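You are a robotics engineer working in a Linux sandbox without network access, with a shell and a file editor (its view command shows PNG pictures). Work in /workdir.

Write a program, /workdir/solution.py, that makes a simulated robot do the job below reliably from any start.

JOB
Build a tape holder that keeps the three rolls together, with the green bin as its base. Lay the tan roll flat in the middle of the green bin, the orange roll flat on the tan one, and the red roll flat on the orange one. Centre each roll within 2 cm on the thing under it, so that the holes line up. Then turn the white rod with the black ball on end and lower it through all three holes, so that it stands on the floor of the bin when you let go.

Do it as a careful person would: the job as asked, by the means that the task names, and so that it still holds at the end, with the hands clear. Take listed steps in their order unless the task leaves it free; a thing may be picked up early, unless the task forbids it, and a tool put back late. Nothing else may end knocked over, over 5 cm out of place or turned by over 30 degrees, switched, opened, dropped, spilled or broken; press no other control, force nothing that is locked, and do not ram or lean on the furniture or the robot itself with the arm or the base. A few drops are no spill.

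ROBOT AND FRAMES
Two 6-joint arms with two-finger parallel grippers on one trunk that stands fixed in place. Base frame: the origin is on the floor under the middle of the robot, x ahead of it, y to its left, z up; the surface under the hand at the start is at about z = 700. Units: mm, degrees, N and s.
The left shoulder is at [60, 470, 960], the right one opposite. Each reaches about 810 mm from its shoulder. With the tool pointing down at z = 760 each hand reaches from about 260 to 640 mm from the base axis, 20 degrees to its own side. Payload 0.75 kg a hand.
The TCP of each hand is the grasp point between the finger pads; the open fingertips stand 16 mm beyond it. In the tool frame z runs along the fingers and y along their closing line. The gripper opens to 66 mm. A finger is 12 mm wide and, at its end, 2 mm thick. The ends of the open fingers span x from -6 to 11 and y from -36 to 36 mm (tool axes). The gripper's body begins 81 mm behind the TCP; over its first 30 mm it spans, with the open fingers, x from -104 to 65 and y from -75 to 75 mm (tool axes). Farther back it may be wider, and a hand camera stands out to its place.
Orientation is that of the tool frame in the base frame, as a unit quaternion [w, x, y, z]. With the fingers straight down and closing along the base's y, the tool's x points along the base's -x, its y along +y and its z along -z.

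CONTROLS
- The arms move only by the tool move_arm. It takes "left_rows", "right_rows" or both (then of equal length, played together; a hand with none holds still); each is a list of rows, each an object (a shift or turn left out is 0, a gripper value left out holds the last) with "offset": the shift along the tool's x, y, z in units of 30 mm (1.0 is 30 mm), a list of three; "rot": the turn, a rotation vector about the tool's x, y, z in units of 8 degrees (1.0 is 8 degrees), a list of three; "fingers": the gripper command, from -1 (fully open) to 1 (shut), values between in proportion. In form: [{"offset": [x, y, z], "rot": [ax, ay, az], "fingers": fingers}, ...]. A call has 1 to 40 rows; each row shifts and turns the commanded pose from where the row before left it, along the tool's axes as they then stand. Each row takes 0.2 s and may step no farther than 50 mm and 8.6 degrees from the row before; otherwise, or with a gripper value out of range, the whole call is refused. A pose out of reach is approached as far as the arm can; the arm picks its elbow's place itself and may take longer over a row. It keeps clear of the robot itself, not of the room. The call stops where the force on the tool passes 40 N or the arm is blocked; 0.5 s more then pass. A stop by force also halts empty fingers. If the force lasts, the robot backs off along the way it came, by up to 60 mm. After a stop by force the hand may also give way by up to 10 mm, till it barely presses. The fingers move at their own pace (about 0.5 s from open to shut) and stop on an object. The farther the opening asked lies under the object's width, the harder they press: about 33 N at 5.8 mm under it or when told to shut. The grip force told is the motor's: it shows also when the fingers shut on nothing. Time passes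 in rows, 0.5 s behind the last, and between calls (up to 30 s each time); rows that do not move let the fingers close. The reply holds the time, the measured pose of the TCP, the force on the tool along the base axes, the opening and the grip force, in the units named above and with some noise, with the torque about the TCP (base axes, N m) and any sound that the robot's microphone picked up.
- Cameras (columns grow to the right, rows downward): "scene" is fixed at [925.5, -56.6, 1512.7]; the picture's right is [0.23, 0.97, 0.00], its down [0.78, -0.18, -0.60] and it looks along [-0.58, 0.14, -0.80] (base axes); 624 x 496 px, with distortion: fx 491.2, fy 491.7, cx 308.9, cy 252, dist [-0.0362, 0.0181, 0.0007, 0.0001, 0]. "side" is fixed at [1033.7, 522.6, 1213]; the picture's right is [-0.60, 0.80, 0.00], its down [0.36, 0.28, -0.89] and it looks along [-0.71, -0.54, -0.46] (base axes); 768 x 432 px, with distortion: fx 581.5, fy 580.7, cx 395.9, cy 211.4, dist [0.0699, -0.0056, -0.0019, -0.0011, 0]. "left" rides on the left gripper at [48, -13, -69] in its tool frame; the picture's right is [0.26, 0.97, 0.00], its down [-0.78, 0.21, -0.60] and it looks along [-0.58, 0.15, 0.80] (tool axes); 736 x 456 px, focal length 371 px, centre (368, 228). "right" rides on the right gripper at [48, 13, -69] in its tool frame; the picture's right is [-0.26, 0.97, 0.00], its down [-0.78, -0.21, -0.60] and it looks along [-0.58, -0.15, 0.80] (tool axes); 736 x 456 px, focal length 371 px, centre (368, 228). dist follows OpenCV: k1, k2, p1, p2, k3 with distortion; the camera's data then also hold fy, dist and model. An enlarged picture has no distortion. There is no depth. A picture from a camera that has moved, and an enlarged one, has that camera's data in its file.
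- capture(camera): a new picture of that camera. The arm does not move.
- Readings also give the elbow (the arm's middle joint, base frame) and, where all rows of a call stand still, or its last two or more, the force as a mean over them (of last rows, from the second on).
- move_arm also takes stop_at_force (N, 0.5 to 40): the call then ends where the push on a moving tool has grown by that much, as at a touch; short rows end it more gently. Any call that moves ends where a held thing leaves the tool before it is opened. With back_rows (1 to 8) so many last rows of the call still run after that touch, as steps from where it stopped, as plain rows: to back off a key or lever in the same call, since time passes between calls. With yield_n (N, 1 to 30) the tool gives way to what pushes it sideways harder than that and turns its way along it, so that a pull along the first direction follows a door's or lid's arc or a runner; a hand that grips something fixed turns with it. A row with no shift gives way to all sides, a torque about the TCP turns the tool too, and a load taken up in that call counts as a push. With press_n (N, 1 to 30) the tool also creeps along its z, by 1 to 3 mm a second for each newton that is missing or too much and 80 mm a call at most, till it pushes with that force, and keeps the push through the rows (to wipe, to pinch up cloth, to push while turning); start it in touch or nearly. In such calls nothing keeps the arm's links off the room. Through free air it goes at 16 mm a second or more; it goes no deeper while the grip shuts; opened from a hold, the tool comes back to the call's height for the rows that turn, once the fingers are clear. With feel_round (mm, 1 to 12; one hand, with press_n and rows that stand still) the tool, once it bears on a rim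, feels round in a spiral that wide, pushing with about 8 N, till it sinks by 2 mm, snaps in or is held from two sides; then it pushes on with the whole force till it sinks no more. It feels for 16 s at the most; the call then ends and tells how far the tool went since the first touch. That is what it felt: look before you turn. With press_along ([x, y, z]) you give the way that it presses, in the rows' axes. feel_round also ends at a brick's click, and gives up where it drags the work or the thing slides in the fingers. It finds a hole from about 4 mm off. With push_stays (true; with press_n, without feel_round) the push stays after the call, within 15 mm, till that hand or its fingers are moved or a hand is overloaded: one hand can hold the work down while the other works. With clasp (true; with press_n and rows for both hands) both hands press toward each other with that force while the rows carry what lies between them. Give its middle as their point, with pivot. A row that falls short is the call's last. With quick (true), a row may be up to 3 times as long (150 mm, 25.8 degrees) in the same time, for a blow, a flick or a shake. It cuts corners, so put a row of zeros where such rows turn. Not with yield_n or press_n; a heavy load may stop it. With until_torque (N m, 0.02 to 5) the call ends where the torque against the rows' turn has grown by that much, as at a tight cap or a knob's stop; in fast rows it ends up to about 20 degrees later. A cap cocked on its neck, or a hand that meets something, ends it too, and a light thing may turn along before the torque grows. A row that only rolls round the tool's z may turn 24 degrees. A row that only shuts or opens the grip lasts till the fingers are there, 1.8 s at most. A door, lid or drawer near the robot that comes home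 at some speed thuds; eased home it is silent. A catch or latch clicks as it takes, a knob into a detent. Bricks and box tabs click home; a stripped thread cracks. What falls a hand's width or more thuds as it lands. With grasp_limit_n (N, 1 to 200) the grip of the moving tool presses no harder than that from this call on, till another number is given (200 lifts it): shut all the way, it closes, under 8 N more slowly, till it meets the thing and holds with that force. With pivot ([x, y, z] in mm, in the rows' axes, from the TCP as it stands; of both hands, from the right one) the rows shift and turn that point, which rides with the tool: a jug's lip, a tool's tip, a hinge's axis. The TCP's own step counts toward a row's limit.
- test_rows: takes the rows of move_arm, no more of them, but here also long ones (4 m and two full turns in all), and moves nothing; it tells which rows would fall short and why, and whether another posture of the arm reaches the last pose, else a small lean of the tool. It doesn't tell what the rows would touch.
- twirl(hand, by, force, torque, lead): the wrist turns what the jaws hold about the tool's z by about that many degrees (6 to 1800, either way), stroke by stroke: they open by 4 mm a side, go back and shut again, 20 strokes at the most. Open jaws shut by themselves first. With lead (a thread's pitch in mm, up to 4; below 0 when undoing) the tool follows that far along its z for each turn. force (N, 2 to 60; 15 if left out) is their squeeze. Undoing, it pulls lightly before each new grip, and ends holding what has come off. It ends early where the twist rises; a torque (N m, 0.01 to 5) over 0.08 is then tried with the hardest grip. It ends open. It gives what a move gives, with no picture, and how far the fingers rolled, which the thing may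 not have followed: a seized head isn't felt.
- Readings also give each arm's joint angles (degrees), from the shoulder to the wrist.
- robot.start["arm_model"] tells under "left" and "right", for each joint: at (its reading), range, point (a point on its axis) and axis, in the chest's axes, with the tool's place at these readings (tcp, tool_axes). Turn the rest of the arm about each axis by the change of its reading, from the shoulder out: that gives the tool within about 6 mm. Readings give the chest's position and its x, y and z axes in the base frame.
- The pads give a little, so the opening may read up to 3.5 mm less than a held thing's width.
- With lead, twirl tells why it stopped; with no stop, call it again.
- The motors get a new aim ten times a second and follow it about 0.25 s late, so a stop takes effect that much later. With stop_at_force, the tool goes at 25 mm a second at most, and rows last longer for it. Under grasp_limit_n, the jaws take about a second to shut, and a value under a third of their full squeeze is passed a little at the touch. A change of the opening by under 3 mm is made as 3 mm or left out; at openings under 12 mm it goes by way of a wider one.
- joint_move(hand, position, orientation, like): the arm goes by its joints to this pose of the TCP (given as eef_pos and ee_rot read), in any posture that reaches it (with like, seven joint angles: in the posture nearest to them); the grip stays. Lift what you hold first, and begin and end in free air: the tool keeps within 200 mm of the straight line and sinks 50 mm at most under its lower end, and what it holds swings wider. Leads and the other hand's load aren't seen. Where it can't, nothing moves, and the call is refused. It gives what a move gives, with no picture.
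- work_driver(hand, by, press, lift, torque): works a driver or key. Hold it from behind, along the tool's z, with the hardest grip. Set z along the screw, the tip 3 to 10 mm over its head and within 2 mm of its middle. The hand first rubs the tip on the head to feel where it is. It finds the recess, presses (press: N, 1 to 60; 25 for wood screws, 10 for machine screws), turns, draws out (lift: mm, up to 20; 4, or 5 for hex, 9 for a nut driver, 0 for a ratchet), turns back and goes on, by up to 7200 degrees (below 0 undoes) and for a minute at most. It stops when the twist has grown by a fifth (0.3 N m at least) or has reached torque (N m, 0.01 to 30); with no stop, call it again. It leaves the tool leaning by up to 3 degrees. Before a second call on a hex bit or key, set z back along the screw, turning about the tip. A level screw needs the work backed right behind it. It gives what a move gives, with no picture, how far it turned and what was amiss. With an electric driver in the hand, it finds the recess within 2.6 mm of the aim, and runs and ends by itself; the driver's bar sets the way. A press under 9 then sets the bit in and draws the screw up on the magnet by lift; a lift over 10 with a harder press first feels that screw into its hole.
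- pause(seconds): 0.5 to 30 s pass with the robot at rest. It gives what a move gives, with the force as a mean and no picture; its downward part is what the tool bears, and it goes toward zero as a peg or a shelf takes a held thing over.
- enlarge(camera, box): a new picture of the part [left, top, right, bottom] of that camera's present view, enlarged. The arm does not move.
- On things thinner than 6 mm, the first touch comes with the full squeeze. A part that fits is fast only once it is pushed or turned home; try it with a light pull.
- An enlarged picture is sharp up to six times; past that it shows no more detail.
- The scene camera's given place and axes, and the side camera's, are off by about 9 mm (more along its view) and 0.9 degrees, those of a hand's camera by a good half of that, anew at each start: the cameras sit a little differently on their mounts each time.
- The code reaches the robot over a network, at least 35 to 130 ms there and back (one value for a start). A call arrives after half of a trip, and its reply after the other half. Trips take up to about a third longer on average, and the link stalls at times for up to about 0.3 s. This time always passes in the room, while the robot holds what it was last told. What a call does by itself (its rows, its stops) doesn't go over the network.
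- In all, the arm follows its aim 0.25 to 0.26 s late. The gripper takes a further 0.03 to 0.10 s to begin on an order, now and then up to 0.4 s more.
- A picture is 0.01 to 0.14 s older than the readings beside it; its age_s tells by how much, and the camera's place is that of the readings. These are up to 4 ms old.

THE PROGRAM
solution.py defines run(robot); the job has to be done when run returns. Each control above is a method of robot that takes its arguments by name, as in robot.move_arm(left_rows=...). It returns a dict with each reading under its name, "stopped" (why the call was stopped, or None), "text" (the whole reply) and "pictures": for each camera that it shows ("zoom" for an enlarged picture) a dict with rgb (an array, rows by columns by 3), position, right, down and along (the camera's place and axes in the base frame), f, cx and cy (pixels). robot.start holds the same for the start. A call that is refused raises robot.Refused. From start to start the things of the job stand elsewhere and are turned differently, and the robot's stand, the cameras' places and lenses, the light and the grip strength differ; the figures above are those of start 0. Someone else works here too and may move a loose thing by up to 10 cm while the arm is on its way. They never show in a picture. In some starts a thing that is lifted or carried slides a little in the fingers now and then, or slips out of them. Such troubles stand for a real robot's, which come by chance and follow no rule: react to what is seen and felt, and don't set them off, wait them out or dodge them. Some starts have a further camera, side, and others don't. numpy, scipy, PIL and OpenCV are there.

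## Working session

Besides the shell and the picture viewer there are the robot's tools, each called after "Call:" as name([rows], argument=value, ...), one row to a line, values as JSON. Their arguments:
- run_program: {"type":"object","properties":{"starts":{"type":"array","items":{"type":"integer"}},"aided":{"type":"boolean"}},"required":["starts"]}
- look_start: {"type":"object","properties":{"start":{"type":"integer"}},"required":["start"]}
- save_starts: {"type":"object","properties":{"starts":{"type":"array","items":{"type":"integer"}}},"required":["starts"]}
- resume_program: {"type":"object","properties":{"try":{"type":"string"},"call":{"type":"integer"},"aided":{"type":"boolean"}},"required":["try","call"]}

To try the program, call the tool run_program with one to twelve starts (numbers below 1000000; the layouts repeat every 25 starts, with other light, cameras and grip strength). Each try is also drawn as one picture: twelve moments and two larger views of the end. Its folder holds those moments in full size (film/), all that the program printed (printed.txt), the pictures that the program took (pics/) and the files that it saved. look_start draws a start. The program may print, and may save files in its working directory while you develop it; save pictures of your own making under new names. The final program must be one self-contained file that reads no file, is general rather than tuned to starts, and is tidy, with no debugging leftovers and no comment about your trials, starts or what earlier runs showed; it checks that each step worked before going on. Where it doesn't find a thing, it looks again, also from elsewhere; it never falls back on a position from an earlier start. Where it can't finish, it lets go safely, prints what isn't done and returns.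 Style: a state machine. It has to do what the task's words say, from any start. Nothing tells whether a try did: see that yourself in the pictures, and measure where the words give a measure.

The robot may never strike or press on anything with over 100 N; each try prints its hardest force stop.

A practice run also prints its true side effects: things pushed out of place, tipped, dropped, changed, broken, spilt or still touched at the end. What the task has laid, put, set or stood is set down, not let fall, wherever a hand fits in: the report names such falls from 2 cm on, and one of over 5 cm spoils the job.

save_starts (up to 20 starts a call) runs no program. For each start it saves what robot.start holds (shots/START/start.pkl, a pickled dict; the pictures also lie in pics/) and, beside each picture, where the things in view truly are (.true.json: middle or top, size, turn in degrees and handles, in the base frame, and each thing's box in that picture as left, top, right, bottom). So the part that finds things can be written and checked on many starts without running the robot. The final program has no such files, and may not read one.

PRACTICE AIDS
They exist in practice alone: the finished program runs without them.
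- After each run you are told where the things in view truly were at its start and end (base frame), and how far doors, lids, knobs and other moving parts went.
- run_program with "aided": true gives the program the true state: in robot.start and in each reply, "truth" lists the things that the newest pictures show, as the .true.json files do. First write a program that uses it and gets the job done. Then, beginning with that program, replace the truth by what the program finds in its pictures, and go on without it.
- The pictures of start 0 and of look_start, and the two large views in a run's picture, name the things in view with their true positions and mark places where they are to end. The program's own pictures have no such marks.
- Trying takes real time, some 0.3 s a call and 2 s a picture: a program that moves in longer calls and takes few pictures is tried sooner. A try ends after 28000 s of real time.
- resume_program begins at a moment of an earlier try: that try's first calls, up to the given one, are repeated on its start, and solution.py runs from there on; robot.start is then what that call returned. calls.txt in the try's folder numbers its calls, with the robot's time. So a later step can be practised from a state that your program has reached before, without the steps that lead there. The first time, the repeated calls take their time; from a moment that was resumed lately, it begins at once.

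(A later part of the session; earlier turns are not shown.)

```bash
cd /workdir && wc -l src/* && cat src/a_geometry.py src/b_views.py src/c_things.py
```

```text
  122 src/a_geometry.py
  107 src/b_views.py
  264 src/c_things.py
  139 src/d_fit.py
   79 src/e_find.py
   47 src/f_chain.py
  128 src/g_arm.py
  290 src/h_world.py
  376 src/i_plan.py
  292 src/j_job.py
 1844 total
"""Stacks three tape rolls in the green bin and stands the rod in their holes.

Things are found by fitting their outlines to the pictures. The same fits tell where the soft
arms truly are and how a thing sits in the fingers. A state machine (Job) moves one thing at a time.
"""
import collections
import contextlib
import copy
import enum
import functools
import itertools

import cv2
import numpy as np
from scipy.spatial.transform import Rotation

TABLE_Z = 700.0
UP = np.array([0.0, 0.0, 1.0])
DOWN = np.diag([-1.0, 1.0, -1.0])  # The tool's axes with the fingers straight down.
HANDS = ("left", "right")


# ---------------------------------------------------------------- geometry
# A pose is a 4 x 4 matrix. Lengths are in mm, angles in degrees.

def unit(v):
    v = np.asarray(v, float)
    return v / (np.linalg.norm(v, axis=-1, keepdims=True) + 1e-12)


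def heading(angle):
    return np.array([np.cos(np.radians(angle)), np.sin(np.radians(angle)), 0.0])


def bearing(v):
    return np.degrees(np.arctan2(v[1], v[0]))


def wrap(angle, period=360.0):
    return (angle + period / 2) % period - period / 2


def angle_between(a, b):
    return np.degrees(np.arccos(np.clip(unit(a) @ unit(b), -1, 1)))


def turn(vector):
    """The rotation matrix of a rotation vector."""
    return cv2.Rodrigues(np.radians(np.asarray(vector, float)))[0]


def about_y(angle):
    c, s = np.cos(np.radians(angle)), np.sin(np.radians(angle))
    return np.array([[c, 0, s], [0, 1, 0], [-s, 0, c]])


def about_z(angle):
    c, s = np.cos(np.radians(angle)), np.sin(np.radians(angle))
    return np.array([[c, -s, 0], [s, c, 0], [0, 0, 1]])


def turn_vector(matrix):
    return Rotation.from_matrix(matrix).as_rotvec(degrees=True)


def turn_onto(a, b):
    """The smallest rotation that takes direction a to direction b."""
    return turn(unit(np.cross(a, b)) * angle_between(a, b))


def pose(position=(0, 0, 0), axes=None):
    result = np.eye(4)
    result[:3, 3] = position
    if axes is not None:
        result[:3, :3] = axes
    return result


def inverse(frame):
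    return pose(-frame[:3, :3].T @ frame[:3, 3], frame[:3, :3].T)


def to_world(frame, points):
    return np.asarray(points, float) @ frame[:3, :3].T + frame[:3, 3]


def to_local(frame, points):
    return (np.asarray(points, float) - frame[:3, 3]) @ frame[:3, :3]


def moved(frame, shift=(0, 0, 0), rotation=(0, 0, 0)):
    """The pose shifted, and turned about its own origin, along the world's axes."""
    return pose(frame[:3, 3] + shift, turn(rotation) @ frame[:3, :3])


def raised(frame, height):
    return pose(frame[:3, 3] + height * UP, frame[:3, :3])


def backed(tool, distance):
    """The tool's pose drawn back along its fingers."""
    return tool @ pose(-distance * UP)


def difference(a, b):
    """The shift and the rotation vector that lead from pose b to pose a."""
    return np.r_[a[:3, 3] - b[:3, 3], turn_vector(a[:3, :3] @ b[:3, :3].T)]


def apart(a, b):
    """The distance between two points, seen from above."""
    return np.hypot(a[0] - b[0], a[1] - b[1])


def blend(a, b, share):
    step = difference(b, a) * share
    return moved(a, step[:3], step[3:])


def ramp(x, low, high):
    return np.clip((x - low) / (high - low), 0.0, 1.0)


# ---------------------------------------------------------------- pictures

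TABLE_COLOUR = np.array([0.59, 0.925, 1.0])
# Hue ramps up between the first two numbers and down between the next two;
# the last two are the ramp of the saturation.
HUES = {
    "red": (-28, -18, 10, 16, 0.18, 0.30),
    "orange": (11, 17, 33, 39, 0.22, 0.34),
    "tan": (32, 38, 66, 85, 0.14, 0.26),
    "warm": (-28, -18, 66, 85, 0.16, 0.28),
    "green": (105, 122, 158, 172, 0.25, 0.40),
    "bin": (115, 128, 148, 154, 0.30, 0.45),
    "table": (170, 180, 205, 220, 0.12, 0.22),
}


def colour_balance(rgb, gains=(1, 1, 1)):
    """Channel gains that take a camera's colour cast out, judged by the table if that is in view."""
    small = rgb[::4, ::4].astype(np.float32) / 255
    hue, sat, val = cv2.split(cv2.cvtColor(small, cv2.COLOR_RGB2HSV))
    table = (hue > 176) & (hue < 206) & (sat > 0.2) & (sat < 0.6) & (val > 0.4) & (val < 0.97)
    if table.mean() < 0.04:
        return np.float32(gains)
    gains = TABLE_COLOUR / np.median(small[table], axis=0)
    return np.clip(gains / gains[1], 0.85, 1.18).astype(np.float32)


def camera_pose(picture):
    axes = np.array([picture["right"], picture["down"], picture["along"]], float).T
    return pose(picture["position"], Rotation.from_matrix(axes).as_matrix())


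class Body:
    """Anything with a pose that a fit may adjust."""

    def __init__(self, frame):
        self.pose = np.array(frame, float)

    @property
    def position(self):
        return self.pose[:3, 3]


class View:
    """A picture whose camera sits at `mount` on `body`."""

    def __init__(self, picture, body, gains, mount=None):
        self.body, self.gains = body, gains
        self.mount = np.eye(4) if mount is None else mount
        self.focal = np.array([picture["f"], picture.get("fy", picture["f"])], float)
        self.centre = np.array([picture["cx"], picture["cy"]], float) - 0.5
        self.dist = picture.get("dist")
        raw = np.asarray(picture["rgb"], np.float32) / 255
        self.rgb = cv2.GaussianBlur(raw, (0, 0), 0.8) * gains
        self.size = np.array(self.rgb.shape[1::-1])
        self.maps = {}

    @property
    def camera(self):
        return self.body.pose @ self.mount

    def project(self, points):
        local = to_local(self.camera, points)
        flat = local[..., :2] / np.maximum(local[..., 2:], 1.0)
        if self.dist is not None:
            k1, k2, p1, p2, k3 = self.dist
            x, y = np.moveaxis(np.clip(flat, -1.5, 1.5), -1, 0)
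            r = x * x + y * y
            s = 1 + r * (k1 + r * (k2 + r * k3))
            flat = np.stack([x * s + 2 * p1 * x * y + p2 * (r + 2 * x * x),
                             y * s + 2 * p2 * x * y + p1 * (r + 2 * y * y)], -1)
        return flat * self.focal + self.centre

    def depth(self, points):
        return to_local(self.camera, points)[..., 2]

    def shows(self, points, margin=3):
        pixels = self.project(points)
        inside = np.all((pixels > margin) & (pixels < self.size - 1 - margin), axis=-1)
        return inside & (self.depth(points) > 15)

    def likeness(self, colour):
        """For each pixel, how well it matches the named colour, from 0 to 1."""
        if colour not in self.maps:
            hue, sat, val = cv2.split(cv2.cvtColor(self.rgb, cv2.COLOR_RGB2HSV))
            if colour in ("white", "grey"):
                match = ramp(-sat, -0.28, -0.16) * ramp(val, 0.38, 0.55)
            elif colour == "black":
                match = ramp(-val, -0.42, -0.28) * ramp(-sat * val, -0.16, -0.10)
            else:
                a, b, c, d, pale, strong = HUES[colour]
                hue = np.where(hue > 300, hue - 360, hue)
                match = (ramp(hue, a, b) * ramp(-hue, -d, -c) * ramp(sat, pale, strong)
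                         * ramp(sat * val, 0.03, 0.07))
            self.maps[colour] = match.astype(np.float32)
        return self.maps[colour]

    def amount(self, colour, points):
        """How much of the colour the picture shows at those of the points that it takes in."""
        pixels = self.project(points)[self.shows(points)]
        return self.sample(self.likeness(colour), pixels[None]).mean() if len(pixels) else 0.0

    @staticmethod
    def sample(image, pixels, border=cv2.BORDER_REPLICATE):
        return cv2.remap(image, pixels.astype(np.float32), None, cv2.INTER_LINEAR, borderMode=border)


# ---------------------------------------------------------------- the things

def box_gap(offsets, half):
    """The distance from a box about the origin; below 0 inside it."""
    beyond = abs(offsets) - half
    return np.linalg.norm(np.maximum(beyond, 0), axis=-1) + np.minimum(beyond.max(-1), 0)


def ring_gap(points, inner, outer, low, high, axis=2):
    """The distance from a hollow cylinder about one of the axes; below 0 inside it."""
    radius = np.linalg.norm(np.delete(points, axis, -1), axis=-1)
    offsets = np.stack([radius - (inner + outer) / 2, points[..., axis] - (low + high) / 2], -1)
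    return box_gap(offsets, [(outer - inner) / 2, (high - low) / 2])


def circle(count):
    return np.array([heading(angle) for angle in np.arange(count) * 360 / count])


def rectangle(half, z):
    unit_square = [p for s in np.linspace(-1, 1, 9) for p in ((s, -1, 1), (s, 1, 1), (-1, s, 1), (1, s, 1))]
    return np.array(unit_square) * [*half, z]


class Edges:
    """Points on a thing's edges, with the edges' directions and the way to their coloured side."""

    def __init__(self):
        self.parts = []

    def add(self, points, along, inward, colour, crease=False, keep=True):
        """A crease is a fold within the colour that is brighter on the inward side."""
        points = np.asarray(points, float)
        keep = np.broadcast_to(keep, len(points))
        self.parts.append([np.broadcast_to(a, points.shape)[keep] for a in (points, along, inward)]
                          + [np.full(keep.sum(), colour, "U8"), np.full(keep.sum(), crease)])

    def line(self, a, b, count, inward, colour, crease=False):
        a, b = np.asarray(a, float), np.asarray(b, float)
        share = (np.arange(count)[:, None] + 0.5) / count
        self.add(a + share * (b - a), unit(b - a), inward, colour, crease)

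    def flanks(self, eye, axis, radius, low, high, count, colour):
        """The two straight outlines of a cylinder about `axis` through the origin."""
        across = eye - (eye @ axis) * axis
        if np.linalg.norm(across) < 1.1 * radius:
            return
        cos = radius / np.linalg.norm(across)
        for side in (-1, 1):
            out = cos * unit(across) + side * np.sqrt(1 - cos * cos) * np.cross(axis, unit(across))
            self.line(radius * out + low * axis, radius * out + high * axis, count, -out, colour)

    def arrays(self):
        return [np.concatenate(column) for column in zip(*self.parts)]


class Thing(Body):
    """A thing of the job. In its own frame it tells:

    edges(eye): the edges that can be seen from there.
    gap(points): how far the points are from it.
    marks(): colours, with points where a picture shows them (weight over 0) or doesn't.
    coloured_right(view): whether the picture shows its colours where it is thought to be.
    rest is the height of its origin over what it lies on; yaws are the turns that look different
    when it lies flat; tilts are those it may have after a fall; hull is points that enclose it.
    """

    AXIS = UP

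    def __init__(self):
        super().__init__(np.eye(4))
        self.found = self.handled = self.laid = False

    @property
    def axis(self):
        return self.pose[:3, :3] @ self.AXIS

    @property
    def tilt(self):
        """How far it is from lying flat."""
        return 90 - abs(90 - angle_between(self.axis, UP))

    @property
    def points(self):
        return to_world(self.pose, self.hull)

    def lies_on(self, base):
        """Whether no part of its underside is more than a little off that height."""
        return abs(self.position[2] - self.rest - base) + self.radius * np.sin(np.radians(self.tilt)) < 3.6

    def level(self, base):
        """Takes it to lie flat at that height."""
        axes = turn_onto(self.axis, self.flat_axis(self.axis)) @ self.pose[:3, :3]
        self.pose = pose([*self.position[:2], base + self.rest], axes)

    @staticmethod
    def flat_axis(axis):
        """The nearest direction that its axis has when it lies flat."""
        return UP if axis[2] >= 0 else -UP

    def distance(self, points):
        return self.gap(to_local(self.pose, points))


class Roll(Thing):
    """A roll of tape; its z is its axis and its origin its middle."""

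    OUTER, CORE, HOLE, WALL_MIDDLE = 54.7, 40.8, 38.0, 44.6
    radius, yaws, tilts = 55.0, range(1), (14, 28, 55, 90)

    def __init__(self, colour, height):
        super().__init__()
        self.name, self.colour, self.rest = colour + " roll", colour, height / 2
        self.hull = np.vstack([self.OUTER * circle(16) + z * UP for z in (-self.rest, 0, self.rest)])

    def edges(self, eye):
        out = circle(72 if np.linalg.norm(eye) > 160 else 180)
        along = np.cross(UP, out)
        face = UP * self.rest * np.sign(eye[2])
        side_seen = np.sum(unit(eye - self.OUTER * out) * out, axis=1)
        edges = Edges()
        edges.add(self.OUTER * out - face, along, face, "warm", keep=side_seen > 0.05)
        edges.flanks(eye, UP, self.OUTER, 3 - self.rest, self.rest - 3, 8, "warm")
        if abs(eye[2]) > self.rest + 8:
            edges.add(self.CORE * out + face, along, out, "warm")
            edges.add(self.OUTER * out + face, along, -out, "warm", keep=side_seen < -0.02)
            edges.add(self.OUTER * out + face, along, -out, "warm", True, keep=side_seen > 0.1)
        else:
            edges.add(self.OUTER * out + face, along, -face, "warm", keep=side_seen > 0.05)
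        return edges

    def gap(self, points):
        return ring_gap(points, self.HOLE, self.OUTER, -self.rest, self.rest)

    def marks(self):
        ring, top = circle(24), self.rest * UP
        return [(self.colour, 47 * ring + top, 0.6), (self.colour, 52 * ring, 0.4),
                ("warm", 22 * ring + top, -0.4), ("warm", 70 * ring + top, -0.4)]

    def coloured_right(self, view):
        out = circle(36)
        points = to_world(self.pose, np.r_[self.OUTER * out - UP * self.rest / 2, 50 * out])
        amounts = {colour: view.amount(colour, points) for colour in ("tan", "orange", "red")}
        return amounts[self.colour] >= max(0.12, *amounts.values())


class Bin(Thing):
    """The open bin; its x is its long axis and its origin the middle of its underside."""

    LIP, BODY, INSIDE = np.array([85.8, 65.8]), np.array([79.7, 59.7]), np.array([75.0, 55.0])
    RIM_Z, LIP_Z, FLOOR_Z = 59.5, 46.5, 6.3
    name, radius, rest, yaws, tilts = "green bin", 108.0, 0.0, range(0, 180, 10), ()
    hull = np.array(list(itertools.product((-LIP[0], LIP[0]), (-LIP[1], LIP[1]), (0, RIM_Z))))

    def edges(self, eye):
        edges = Edges()
        for axis, sign in itertools.product((0, 1), (-1, 1)):
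            out, along = np.eye(3)[axis] * sign, np.eye(3)[1 - axis]
            if eye @ out < self.LIP[axis]:
                levels = [(self.LIP, self.RIM_Z - 0.6, -out, False)]
            else:
                levels = [(self.BODY, 0.5, UP, False), (self.LIP, self.LIP_Z, UP, True)]
            if eye @ out < self.INSIDE[axis] - 25:
                levels += [(self.INSIDE, self.RIM_Z - 0.8, out, True), (self.INSIDE, self.FLOOR_Z, -out, True)]
            for half, z, inward, crease in levels:
                middle, reach = out * half[axis] + UP * z, along * (half[1 - axis] - 7)
                edges.line(middle - reach, middle + reach, 22 if axis else 16, inward, "green", crease)
        for sx, sy in itertools.product((-1, 1), repeat=2):
            corner = np.r_[(self.BODY - 0.3) * (sx, sy), 0]
            if (eye[0] * sx > self.BODY[0]) != (eye[1] * sy > self.BODY[1]):
                edges.line(corner + 4 * UP, corner + 40 * UP, 6, -corner, "green")
        return edges

    def gap(self, points):
        def block(half, low, high):
            return box_gap(points - UP * (low + high) / 2, np.r_[half, (high - low) / 2])

        outside = np.minimum(block(self.BODY, 0, self.RIM_Z), block(self.LIP, self.LIP_Z, self.RIM_Z))
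        return np.maximum(outside, -block(self.INSIDE, self.FLOOR_Z, 400))

    def marks(self):
        return [("bin", rectangle(self.LIP - 6, self.RIM_Z), 0.6), ("bin", rectangle(self.BODY - 6, 0), 0.4),
                ("bin", rectangle(self.LIP + 12, self.RIM_Z), -0.5), ("bin", rectangle(self.BODY + 14, 0), -0.5)]

    def coloured_right(self, view):
        return view.amount("green", to_world(self.pose, rectangle(self.LIP - 5, self.RIM_Z))) > 0.3


class Rod(Thing):
    """The rod; its x points from the yoke to the ball and its origin is its middle."""

    HALF, TUBE, BALL, BALL_X, YOKE, YOKE_X = 100.0, 12.7, 21.0, 82.0, 27.0, -58.0
    AXIS = np.array([1.0, 0, 0])
    name, radius, rest, yaws, tilts = "rod", 105.0, 21.0, range(0, 360, 8), (-30, -15, 15, 30, 50, 70, 90)
    hull = np.vstack([np.roll(circle(8), 1, axis=1) * radius + [x, 0, 0] for x, radius in
                      ((-100, 21), (-60, 21), (-20, 13), (20, 13), (55, 13), (82, 21), (100, 13))])

    @property
    def tilt(self):
        return abs(90 - angle_between(self.axis, UP))

    @staticmethod
    def flat_axis(axis):
        return unit(axis * [1, 1, 0])

    def point(self, x):
        return self.position + x * self.axis

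    def edges(self, eye):
        axis, edges = self.AXIS, Edges()
        edges.flanks(eye, axis, self.TUBE, self.YOKE_X + 6, self.BALL_X - 22, 30, "white")
        middle = axis * self.BALL_X
        look = unit(eye - middle)
        cos = self.BALL / max(np.linalg.norm(eye - middle), 1.1 * self.BALL)
        first = unit(np.cross(look, axis + 1e-3))
        ring = circle(48) @ np.array([first, np.cross(look, first), look])
        out = cos * look + np.sqrt(1 - cos * cos) * ring
        edges.add(middle + self.BALL * out, np.cross(look, ring), -ring, "black", keep=abs(out[:, 0]) < 0.72)
        if 0.15 < unit(eye - axis * self.HALF)[0] and np.linalg.norm(eye - middle) < 250:
            out = np.roll(circle(32), 1, axis=1)
            end = np.where(out @ eye > self.TUBE, self.HALF - 1.3, self.HALF)[:, None] * axis
            edges.add(end + self.TUBE * out, np.cross(axis, out), -out, "grey")
        return edges

    def gap(self, points):
        tube = ring_gap(points, -self.TUBE, self.TUBE, -self.HALF, self.HALF, axis=0)
        yoke = ring_gap(points, -self.YOKE, self.YOKE - 3, -self.HALF, self.YOKE_X, axis=0)
        ball = np.linalg.norm(points - [self.BALL_X, 0, 0], axis=-1) - self.BALL
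        return np.minimum.reduce([tube, yoke, np.maximum(ball, points[..., 0] - self.HALF)])

    def marks(self):
        line = np.linspace(-50, 50, 14)[:, None] * self.AXIS
        return [("white", line, 0.65), ("black", (self.BALL_X - 3) * self.AXIS + 9 * circle(6), 0.35),
                ("white", np.r_[line + [0, 36, 0], line - [0, 36, 0]], -0.65)]

    def coloured_right(self, view):
        tube = np.split(self.point(np.linspace(-50, 58, 18)[:, None]), 3)
        ball = to_world(self.pose, 15 * np.roll(circle(12), 1, axis=1) + [self.BALL_X - 4, 0, 0])
        return (max(view.amount("white", part) for part in tube) > 0.35
                and (view.amount("black", ball) > 0.4 or not view.shows(ball).all()))


class Fingers(Thing):
    """The outlines of the two fingers as the hand's own camera sees them, in the tool frame."""

    name, radius = "fingers", 80.0

    def __init__(self, opening):
        super().__init__()
        self.opening = opening

    def edges(self, eye):
        edges = Edges()
        for side in (-1, 1):
            y = side * self.opening / 2
            edges.line([8.5, y + side * 1.45, 16], [17.1, y + side * 15.6, -29], 20, [-1, -side, 0], "black")
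            edges.line([-1.3, y, 16], [8.5, y, 16], 8, [0, side, -1], "black")
            edges.line([-1.3, y, 16], [-12.1, y, -29], 20, [1, side, 0], "black")
        return edges

    def gap(self, points):
        return np.ones(points.shape[:-1])
```

```bash
cd /workdir && cat src/d_fit.py src/e_find.py
```

```text
# ---------------------------------------------------------------- fitting models to pictures

def hidden(points, eye, solids):
    """Which of the points have one of the solids between them and the eye."""
    steps = np.r_[np.arange(3, 120, 3.0), np.arange(120, 420, 10.0)]
    rays = points[:, None] + unit(eye - points)[:, None] * steps[:, None]
    before = steps < np.linalg.norm(eye - points, axis=1)[:, None]
    blocked = np.zeros(len(points), bool)
    for solid in solids:
        if np.linalg.norm(solid.position - points.mean(0)) < 400 + solid.radius:
            blocked |= np.any((solid.distance(rays) < -1) & before, axis=1)
    return blocked


class Match:
    """The edges that a picture shows near where a thing's model puts them."""

    def __init__(self, view, thing, reach, others=()):
        self.view, self.thing = view, thing
        eye = view.camera[:3, 3]
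        local, along, inward, colours, creases = thing.edges(to_local(thing.pose, eye)).arrays()
        points = to_world(thing.pose, local)
        keep = view.shows(points, 5)
        if keep.any():
            keep[keep] = ~hidden(points[keep], eye, [thing, *(o for o in others if o is not thing)])
        local, along, inward, colours, creases, points = (
            a[keep] for a in (local, along, inward, colours, creases, points))
        pixels = view.project(points)
        tangent = unit(view.project(to_world(thing.pose, local + 0.5 * along)) - pixels)
        normal = tangent @ [[0, 1], [-1, 0]]
        inside = view.project(to_world(thing.pose, local + 0.5 * unit(inward))) - pixels
        normal *= -np.sign(np.sum(normal * inside, axis=1))[:, None]
        scale = view.focal[0] / view.depth(points)
        offset, found = np.zeros(len(points)), np.zeros(len(points), bool)
        for colour in set(colours):
            some = colours == colour
            offset[some], found[some] = self.search(
                pixels[some], normal[some], reach * scale[some] + 1.5, colour, creases[some])
        covered = np.zeros(len(points), bool)  # By a finger or an arm, which are black.
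        if len(points):
            dark = view.sample(view.likeness("black"), (pixels + 2 * normal)[None])[0] > 0.5
            covered = dark & (colours != "black") & (colours != "grey")
        self.expected = int(np.sum(found | ~covered))
        self.local, self.normal, self.scale = local[found], normal[found], scale[found]
        self.target = (pixels + offset[:, None] * normal)[found]
        self.crease = creases[found]

    def search(self, pixels, normal, reach, colour, crease):
        """Along each normal, the offset of the edge that best fits the colours on its two sides."""
        view, gap = self.view, 3
        width = int(min(reach.max(), 110)) + gap + 1
        offsets = np.arange(-width, width + 1.0)
        line = pixels[:, None] + offsets[:, None] * normal[:, None]
        sideways = 1.5 * (normal @ [[0, 1], [-1, 0]])[:, None]

        def profile(image):
            return sum(view.sample(image, line + k * sideways) for k in (-1, 0, 1)) / 3

        rgb, like = profile(view.rgb), profile(view.likeness(colour))
        slope = np.linalg.norm(np.gradient(rgb, axis=1), axis=2)
        inner, outer = np.roll(like, gap, 1), np.roll(like, -gap, 1)
        light = rgb.sum(2) + 0.1
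        darkening = 1 - np.roll(light, -gap, 1) / np.roll(light, gap, 1)
        fold = np.minimum(inner, outer) * ramp(darkening, 0.03, 0.3) * 0.7 * (reach < 25)[:, None]
        if colour == "green":  # The floor behind the bin is green too, but of a bluer kind.
            outer = np.roll(profile(view.likeness("bin")), -gap, 1) * (1 - 0.4 * ramp(abs(darkening), 0.1, 0.3))
        outline = inner * (1 - outer)
        score = np.where(crease[:, None], fold, outline) * ramp(slope, 0.004, 0.02)
        if colour not in ("black", "grey"):  # Where a black finger covers a thing, that isn't its edge.
            score *= 1 - np.roll(profile(view.likeness("black")), -gap - 1, 1)
        peak = (slope >= np.roll(slope, 1, 1)) & (slope > np.roll(slope, -1, 1))
        seen = np.all((line > gap) & (line < view.size - 1 - gap), axis=2)
        score *= peak & seen & (abs(offsets) <= np.minimum(reach, width - gap - 1)[:, None])
        rank = score * np.sqrt(slope) * (1 - 0.5 * (offsets / reach[:, None]) ** 2) * (score > 0.15)
        best = np.clip(np.argmax(rank, axis=1), 1, len(offsets) - 2)
        rows = np.arange(len(pixels))
        a, b, c = (slope[rows, best + k] for k in (-1, 0, 1))
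        fine = np.clip(0.5 * (a - c) / np.minimum(a - 2 * b + c, -1e-9), -0.5, 0.5)
        return offsets[best] + fine, rank[rows, best] > 0

    def errors(self):
        """How far each found edge lies outside the model's, in mm at the thing."""
        pixels = self.view.project(to_world(self.thing.pose, self.local))
        return np.sum((self.target - pixels) * self.normal, axis=1) / self.scale

    def slopes(self, body):
        """How the model's edges move outward as the body shifts and turns."""
        points = to_world(self.thing.pose, self.local)
        camera = self.view.camera
        local = to_local(camera, points)
        sight = np.c_[self.normal, -np.sum(self.normal * local[:, :2], axis=1) / local[:, 2]]
        push = sight @ camera[:3, :3].T
        sign = (body is self.thing) - (body is self.view.body)
        return sign * np.c_[push, np.radians(np.cross(points - body.position, push))]

    def good(self):
        return int(np.sum(abs(self.errors()) < 0.6 + 1.0 / self.scale))


class Fit:
    """Adjusts the poses of the `free` bodies till the models' edges lie on the pictures' edges.

    sights: pairs of a view and a thing in it. free: for each body, how far it may be off
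    (three shifts and three turns along the world's axes). reaches: how far to search, by turns.
    """

    def __init__(self, sights, free, reaches, others=()):
        bodies = list(free)
        priors = [body.pose.copy() for body in bodies]
        stiffness = 1 / np.concatenate([np.asarray(free[body], float) for body in bodies]) ** 2
        for reach in reaches:
            self.matches = [Match(view, thing, reach, others) for view, thing in sights]
            for narrowing in (1.0, 0.5, 0.25, 0.15):
                system = np.diag(stiffness)
                pull = stiffness * np.concatenate([difference(p, b.pose) for p, b in zip(priors, bodies)])
                for match in self.matches:
                    errors = match.errors()
                    noise = 0.3 + 0.5 / match.scale
                    spread = np.maximum(noise, reach * narrowing)
                    weights = 1 / (1 + (errors / spread) ** 2) ** 2 / (noise * spread) / 6
                    slopes = np.hstack([match.slopes(body) for body in bodies])
                    system += slopes.T @ (slopes * weights[:, None])
                    pull += slopes.T @ (errors * weights)
                for body, step in zip(bodies, np.linalg.solve(system, pull).reshape(-1, 6)):
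                    body.pose = moved(body.pose, step[:3], step[3:])
        self.doubt = dict(zip(bodies, np.sqrt(np.diag(np.linalg.inv(system))).reshape(-1, 6)))

    def share(self):
        """The share of the models' edge points that lie on edges of the pictures."""
        return sum(m.good() for m in self.matches) / max(sum(m.expected for m in self.matches), 1)

    def merit(self):
        return sum(m.good() ** 2 / max(m.expected, 1) for m in self.matches)

    def witnesses(self, thing, share=0.45):
        """The views that show the thing's edges where it is now thought to be."""
        return [m.view for m in self.matches if m.thing is thing and m.good() >= max(20, share * m.expected)]


# ---------------------------------------------------------------- finding things

CELL = 4.0
GRID = np.stack(np.meshgrid(np.arange(100, 900, CELL), np.arange(-720, 720, CELL), indexing="ij"), -1)
HELD_STILL = 1e-3


def from_above(view, colour, z):
    """The colour's likeness at each cell of the grid, in the level plane at height z."""
    points = np.dstack([GRID, np.full(GRID.shape[:2], z)])
    pixels = np.where(view.shows(points, 0)[..., None], view.project(points), -9)
    return view.sample(view.likeness(colour), pixels, cv2.BORDER_CONSTANT)


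def table_area(view):
    """The cells within the outline of the table, as far as the picture shows it."""
    table = cv2.morphologyEx((from_above(view, "table", TABLE_Z) > 0.5).astype(np.uint8),
                             cv2.MORPH_OPEN, np.ones((9, 9)))
    area = np.zeros_like(table)
    count, labels, stats, _ = cv2.connectedComponentsWithStats(table)
    if count > 1:
        large = 1 + np.flatnonzero(stats[1:, cv2.CC_STAT_AREA] > 0.15 * stats[1:, cv2.CC_STAT_AREA].max())
        cv2.fillConvexPoly(area, cv2.convexHull(cv2.findNonZero(np.isin(labels, large).astype(np.uint8))), 1)
    return area


def likely_poses(thing, view, base=TABLE_Z, count=5, askew=False):
    """The poses in which the picture looks most as if the thing lay, flat or askew, at the height `base`."""
    if askew:
        attitudes = [about_z(yaw) @ about_y(-tilt) for yaw in range(0, 360, 15) for tilt in thing.tilts]
    else:
        attitudes = [about_z(yaw) for yaw in thing.yaws]
    area = table_area(view)
    area = cv2.erode(area, np.ones((19, 19))) if isinstance(thing, Bin) else cv2.dilate(area, np.ones((25, 25)))
    border, (rows, columns), peaks = 36, area.shape, []

    @functools.cache
    def layer(colour, level):
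        return np.pad(from_above(view, colour, base + 6 * level), border)

    for axes in attitudes:
        height = -(thing.hull @ axes[2]).min()
        score = np.zeros(area.shape, np.float32)
        for colour, points, weight in thing.marks():
            for i, j, level in np.round((points @ axes.T + height * UP) / [CELL, CELL, 6]).astype(int):
                score += weight / len(points) * layer(colour, level)[border + i:, border + j:][:rows, :columns]
        score *= area
        for _ in range(count):
            i, j = np.unravel_index(score.argmax(), score.shape)
            peaks.append((score[i, j], pose([*GRID[i, j], base + height], axes)))
            cv2.circle(score, (int(j), int(i)), 6, 0, cv2.FILLED)
    poses = []
    peaks.sort(key=lambda peak: -peak[0])
    for score, guess in peaks:
        if len(poses) < count and score > max(0.15, 0.5 * peaks[0][0]) and all(
                apart(guess[:3, 3], p[:3, 3]) > 25 or np.linalg.norm(difference(guess, p)[3:]) > 25 for p in poses):
            poses.append(guess)
    return poses


def doubt_of(thing, shift, angle):
    """How far a fit may move the thing. What lies flat stays flat."""
    if thing.tilt < 0.1:
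        return [shift, shift, HELD_STILL, HELD_STILL, HELD_STILL, angle]
    return [shift] * 3 + [angle] * 3


def best_fit(thing, views, guesses, others, doubt=None, reaches=(16, 8, 4, 2)):
    """Fits the thing from each guess and leaves it in the best sound pose. Gives that fit's share, or 0."""
    best, known = (0.0, 0.0, thing.pose), thing.position
    for guess in guesses:
        thing.pose = guess
        fit = Fit([(view, thing) for view in views], {thing: doubt or doubt_of(thing, 30, 20)}, reaches, others)
        stayed = np.linalg.norm(thing.position - known) < 20  # Elsewhere, its colours have to tell it from others.
        if fit.merit() > best[0] and any(stayed or thing.coloured_right(view) for view in fit.witnesses(thing)):
            best = fit.merit(), fit.share(), thing.pose
    thing.pose = best[2]
    return best[1]
```

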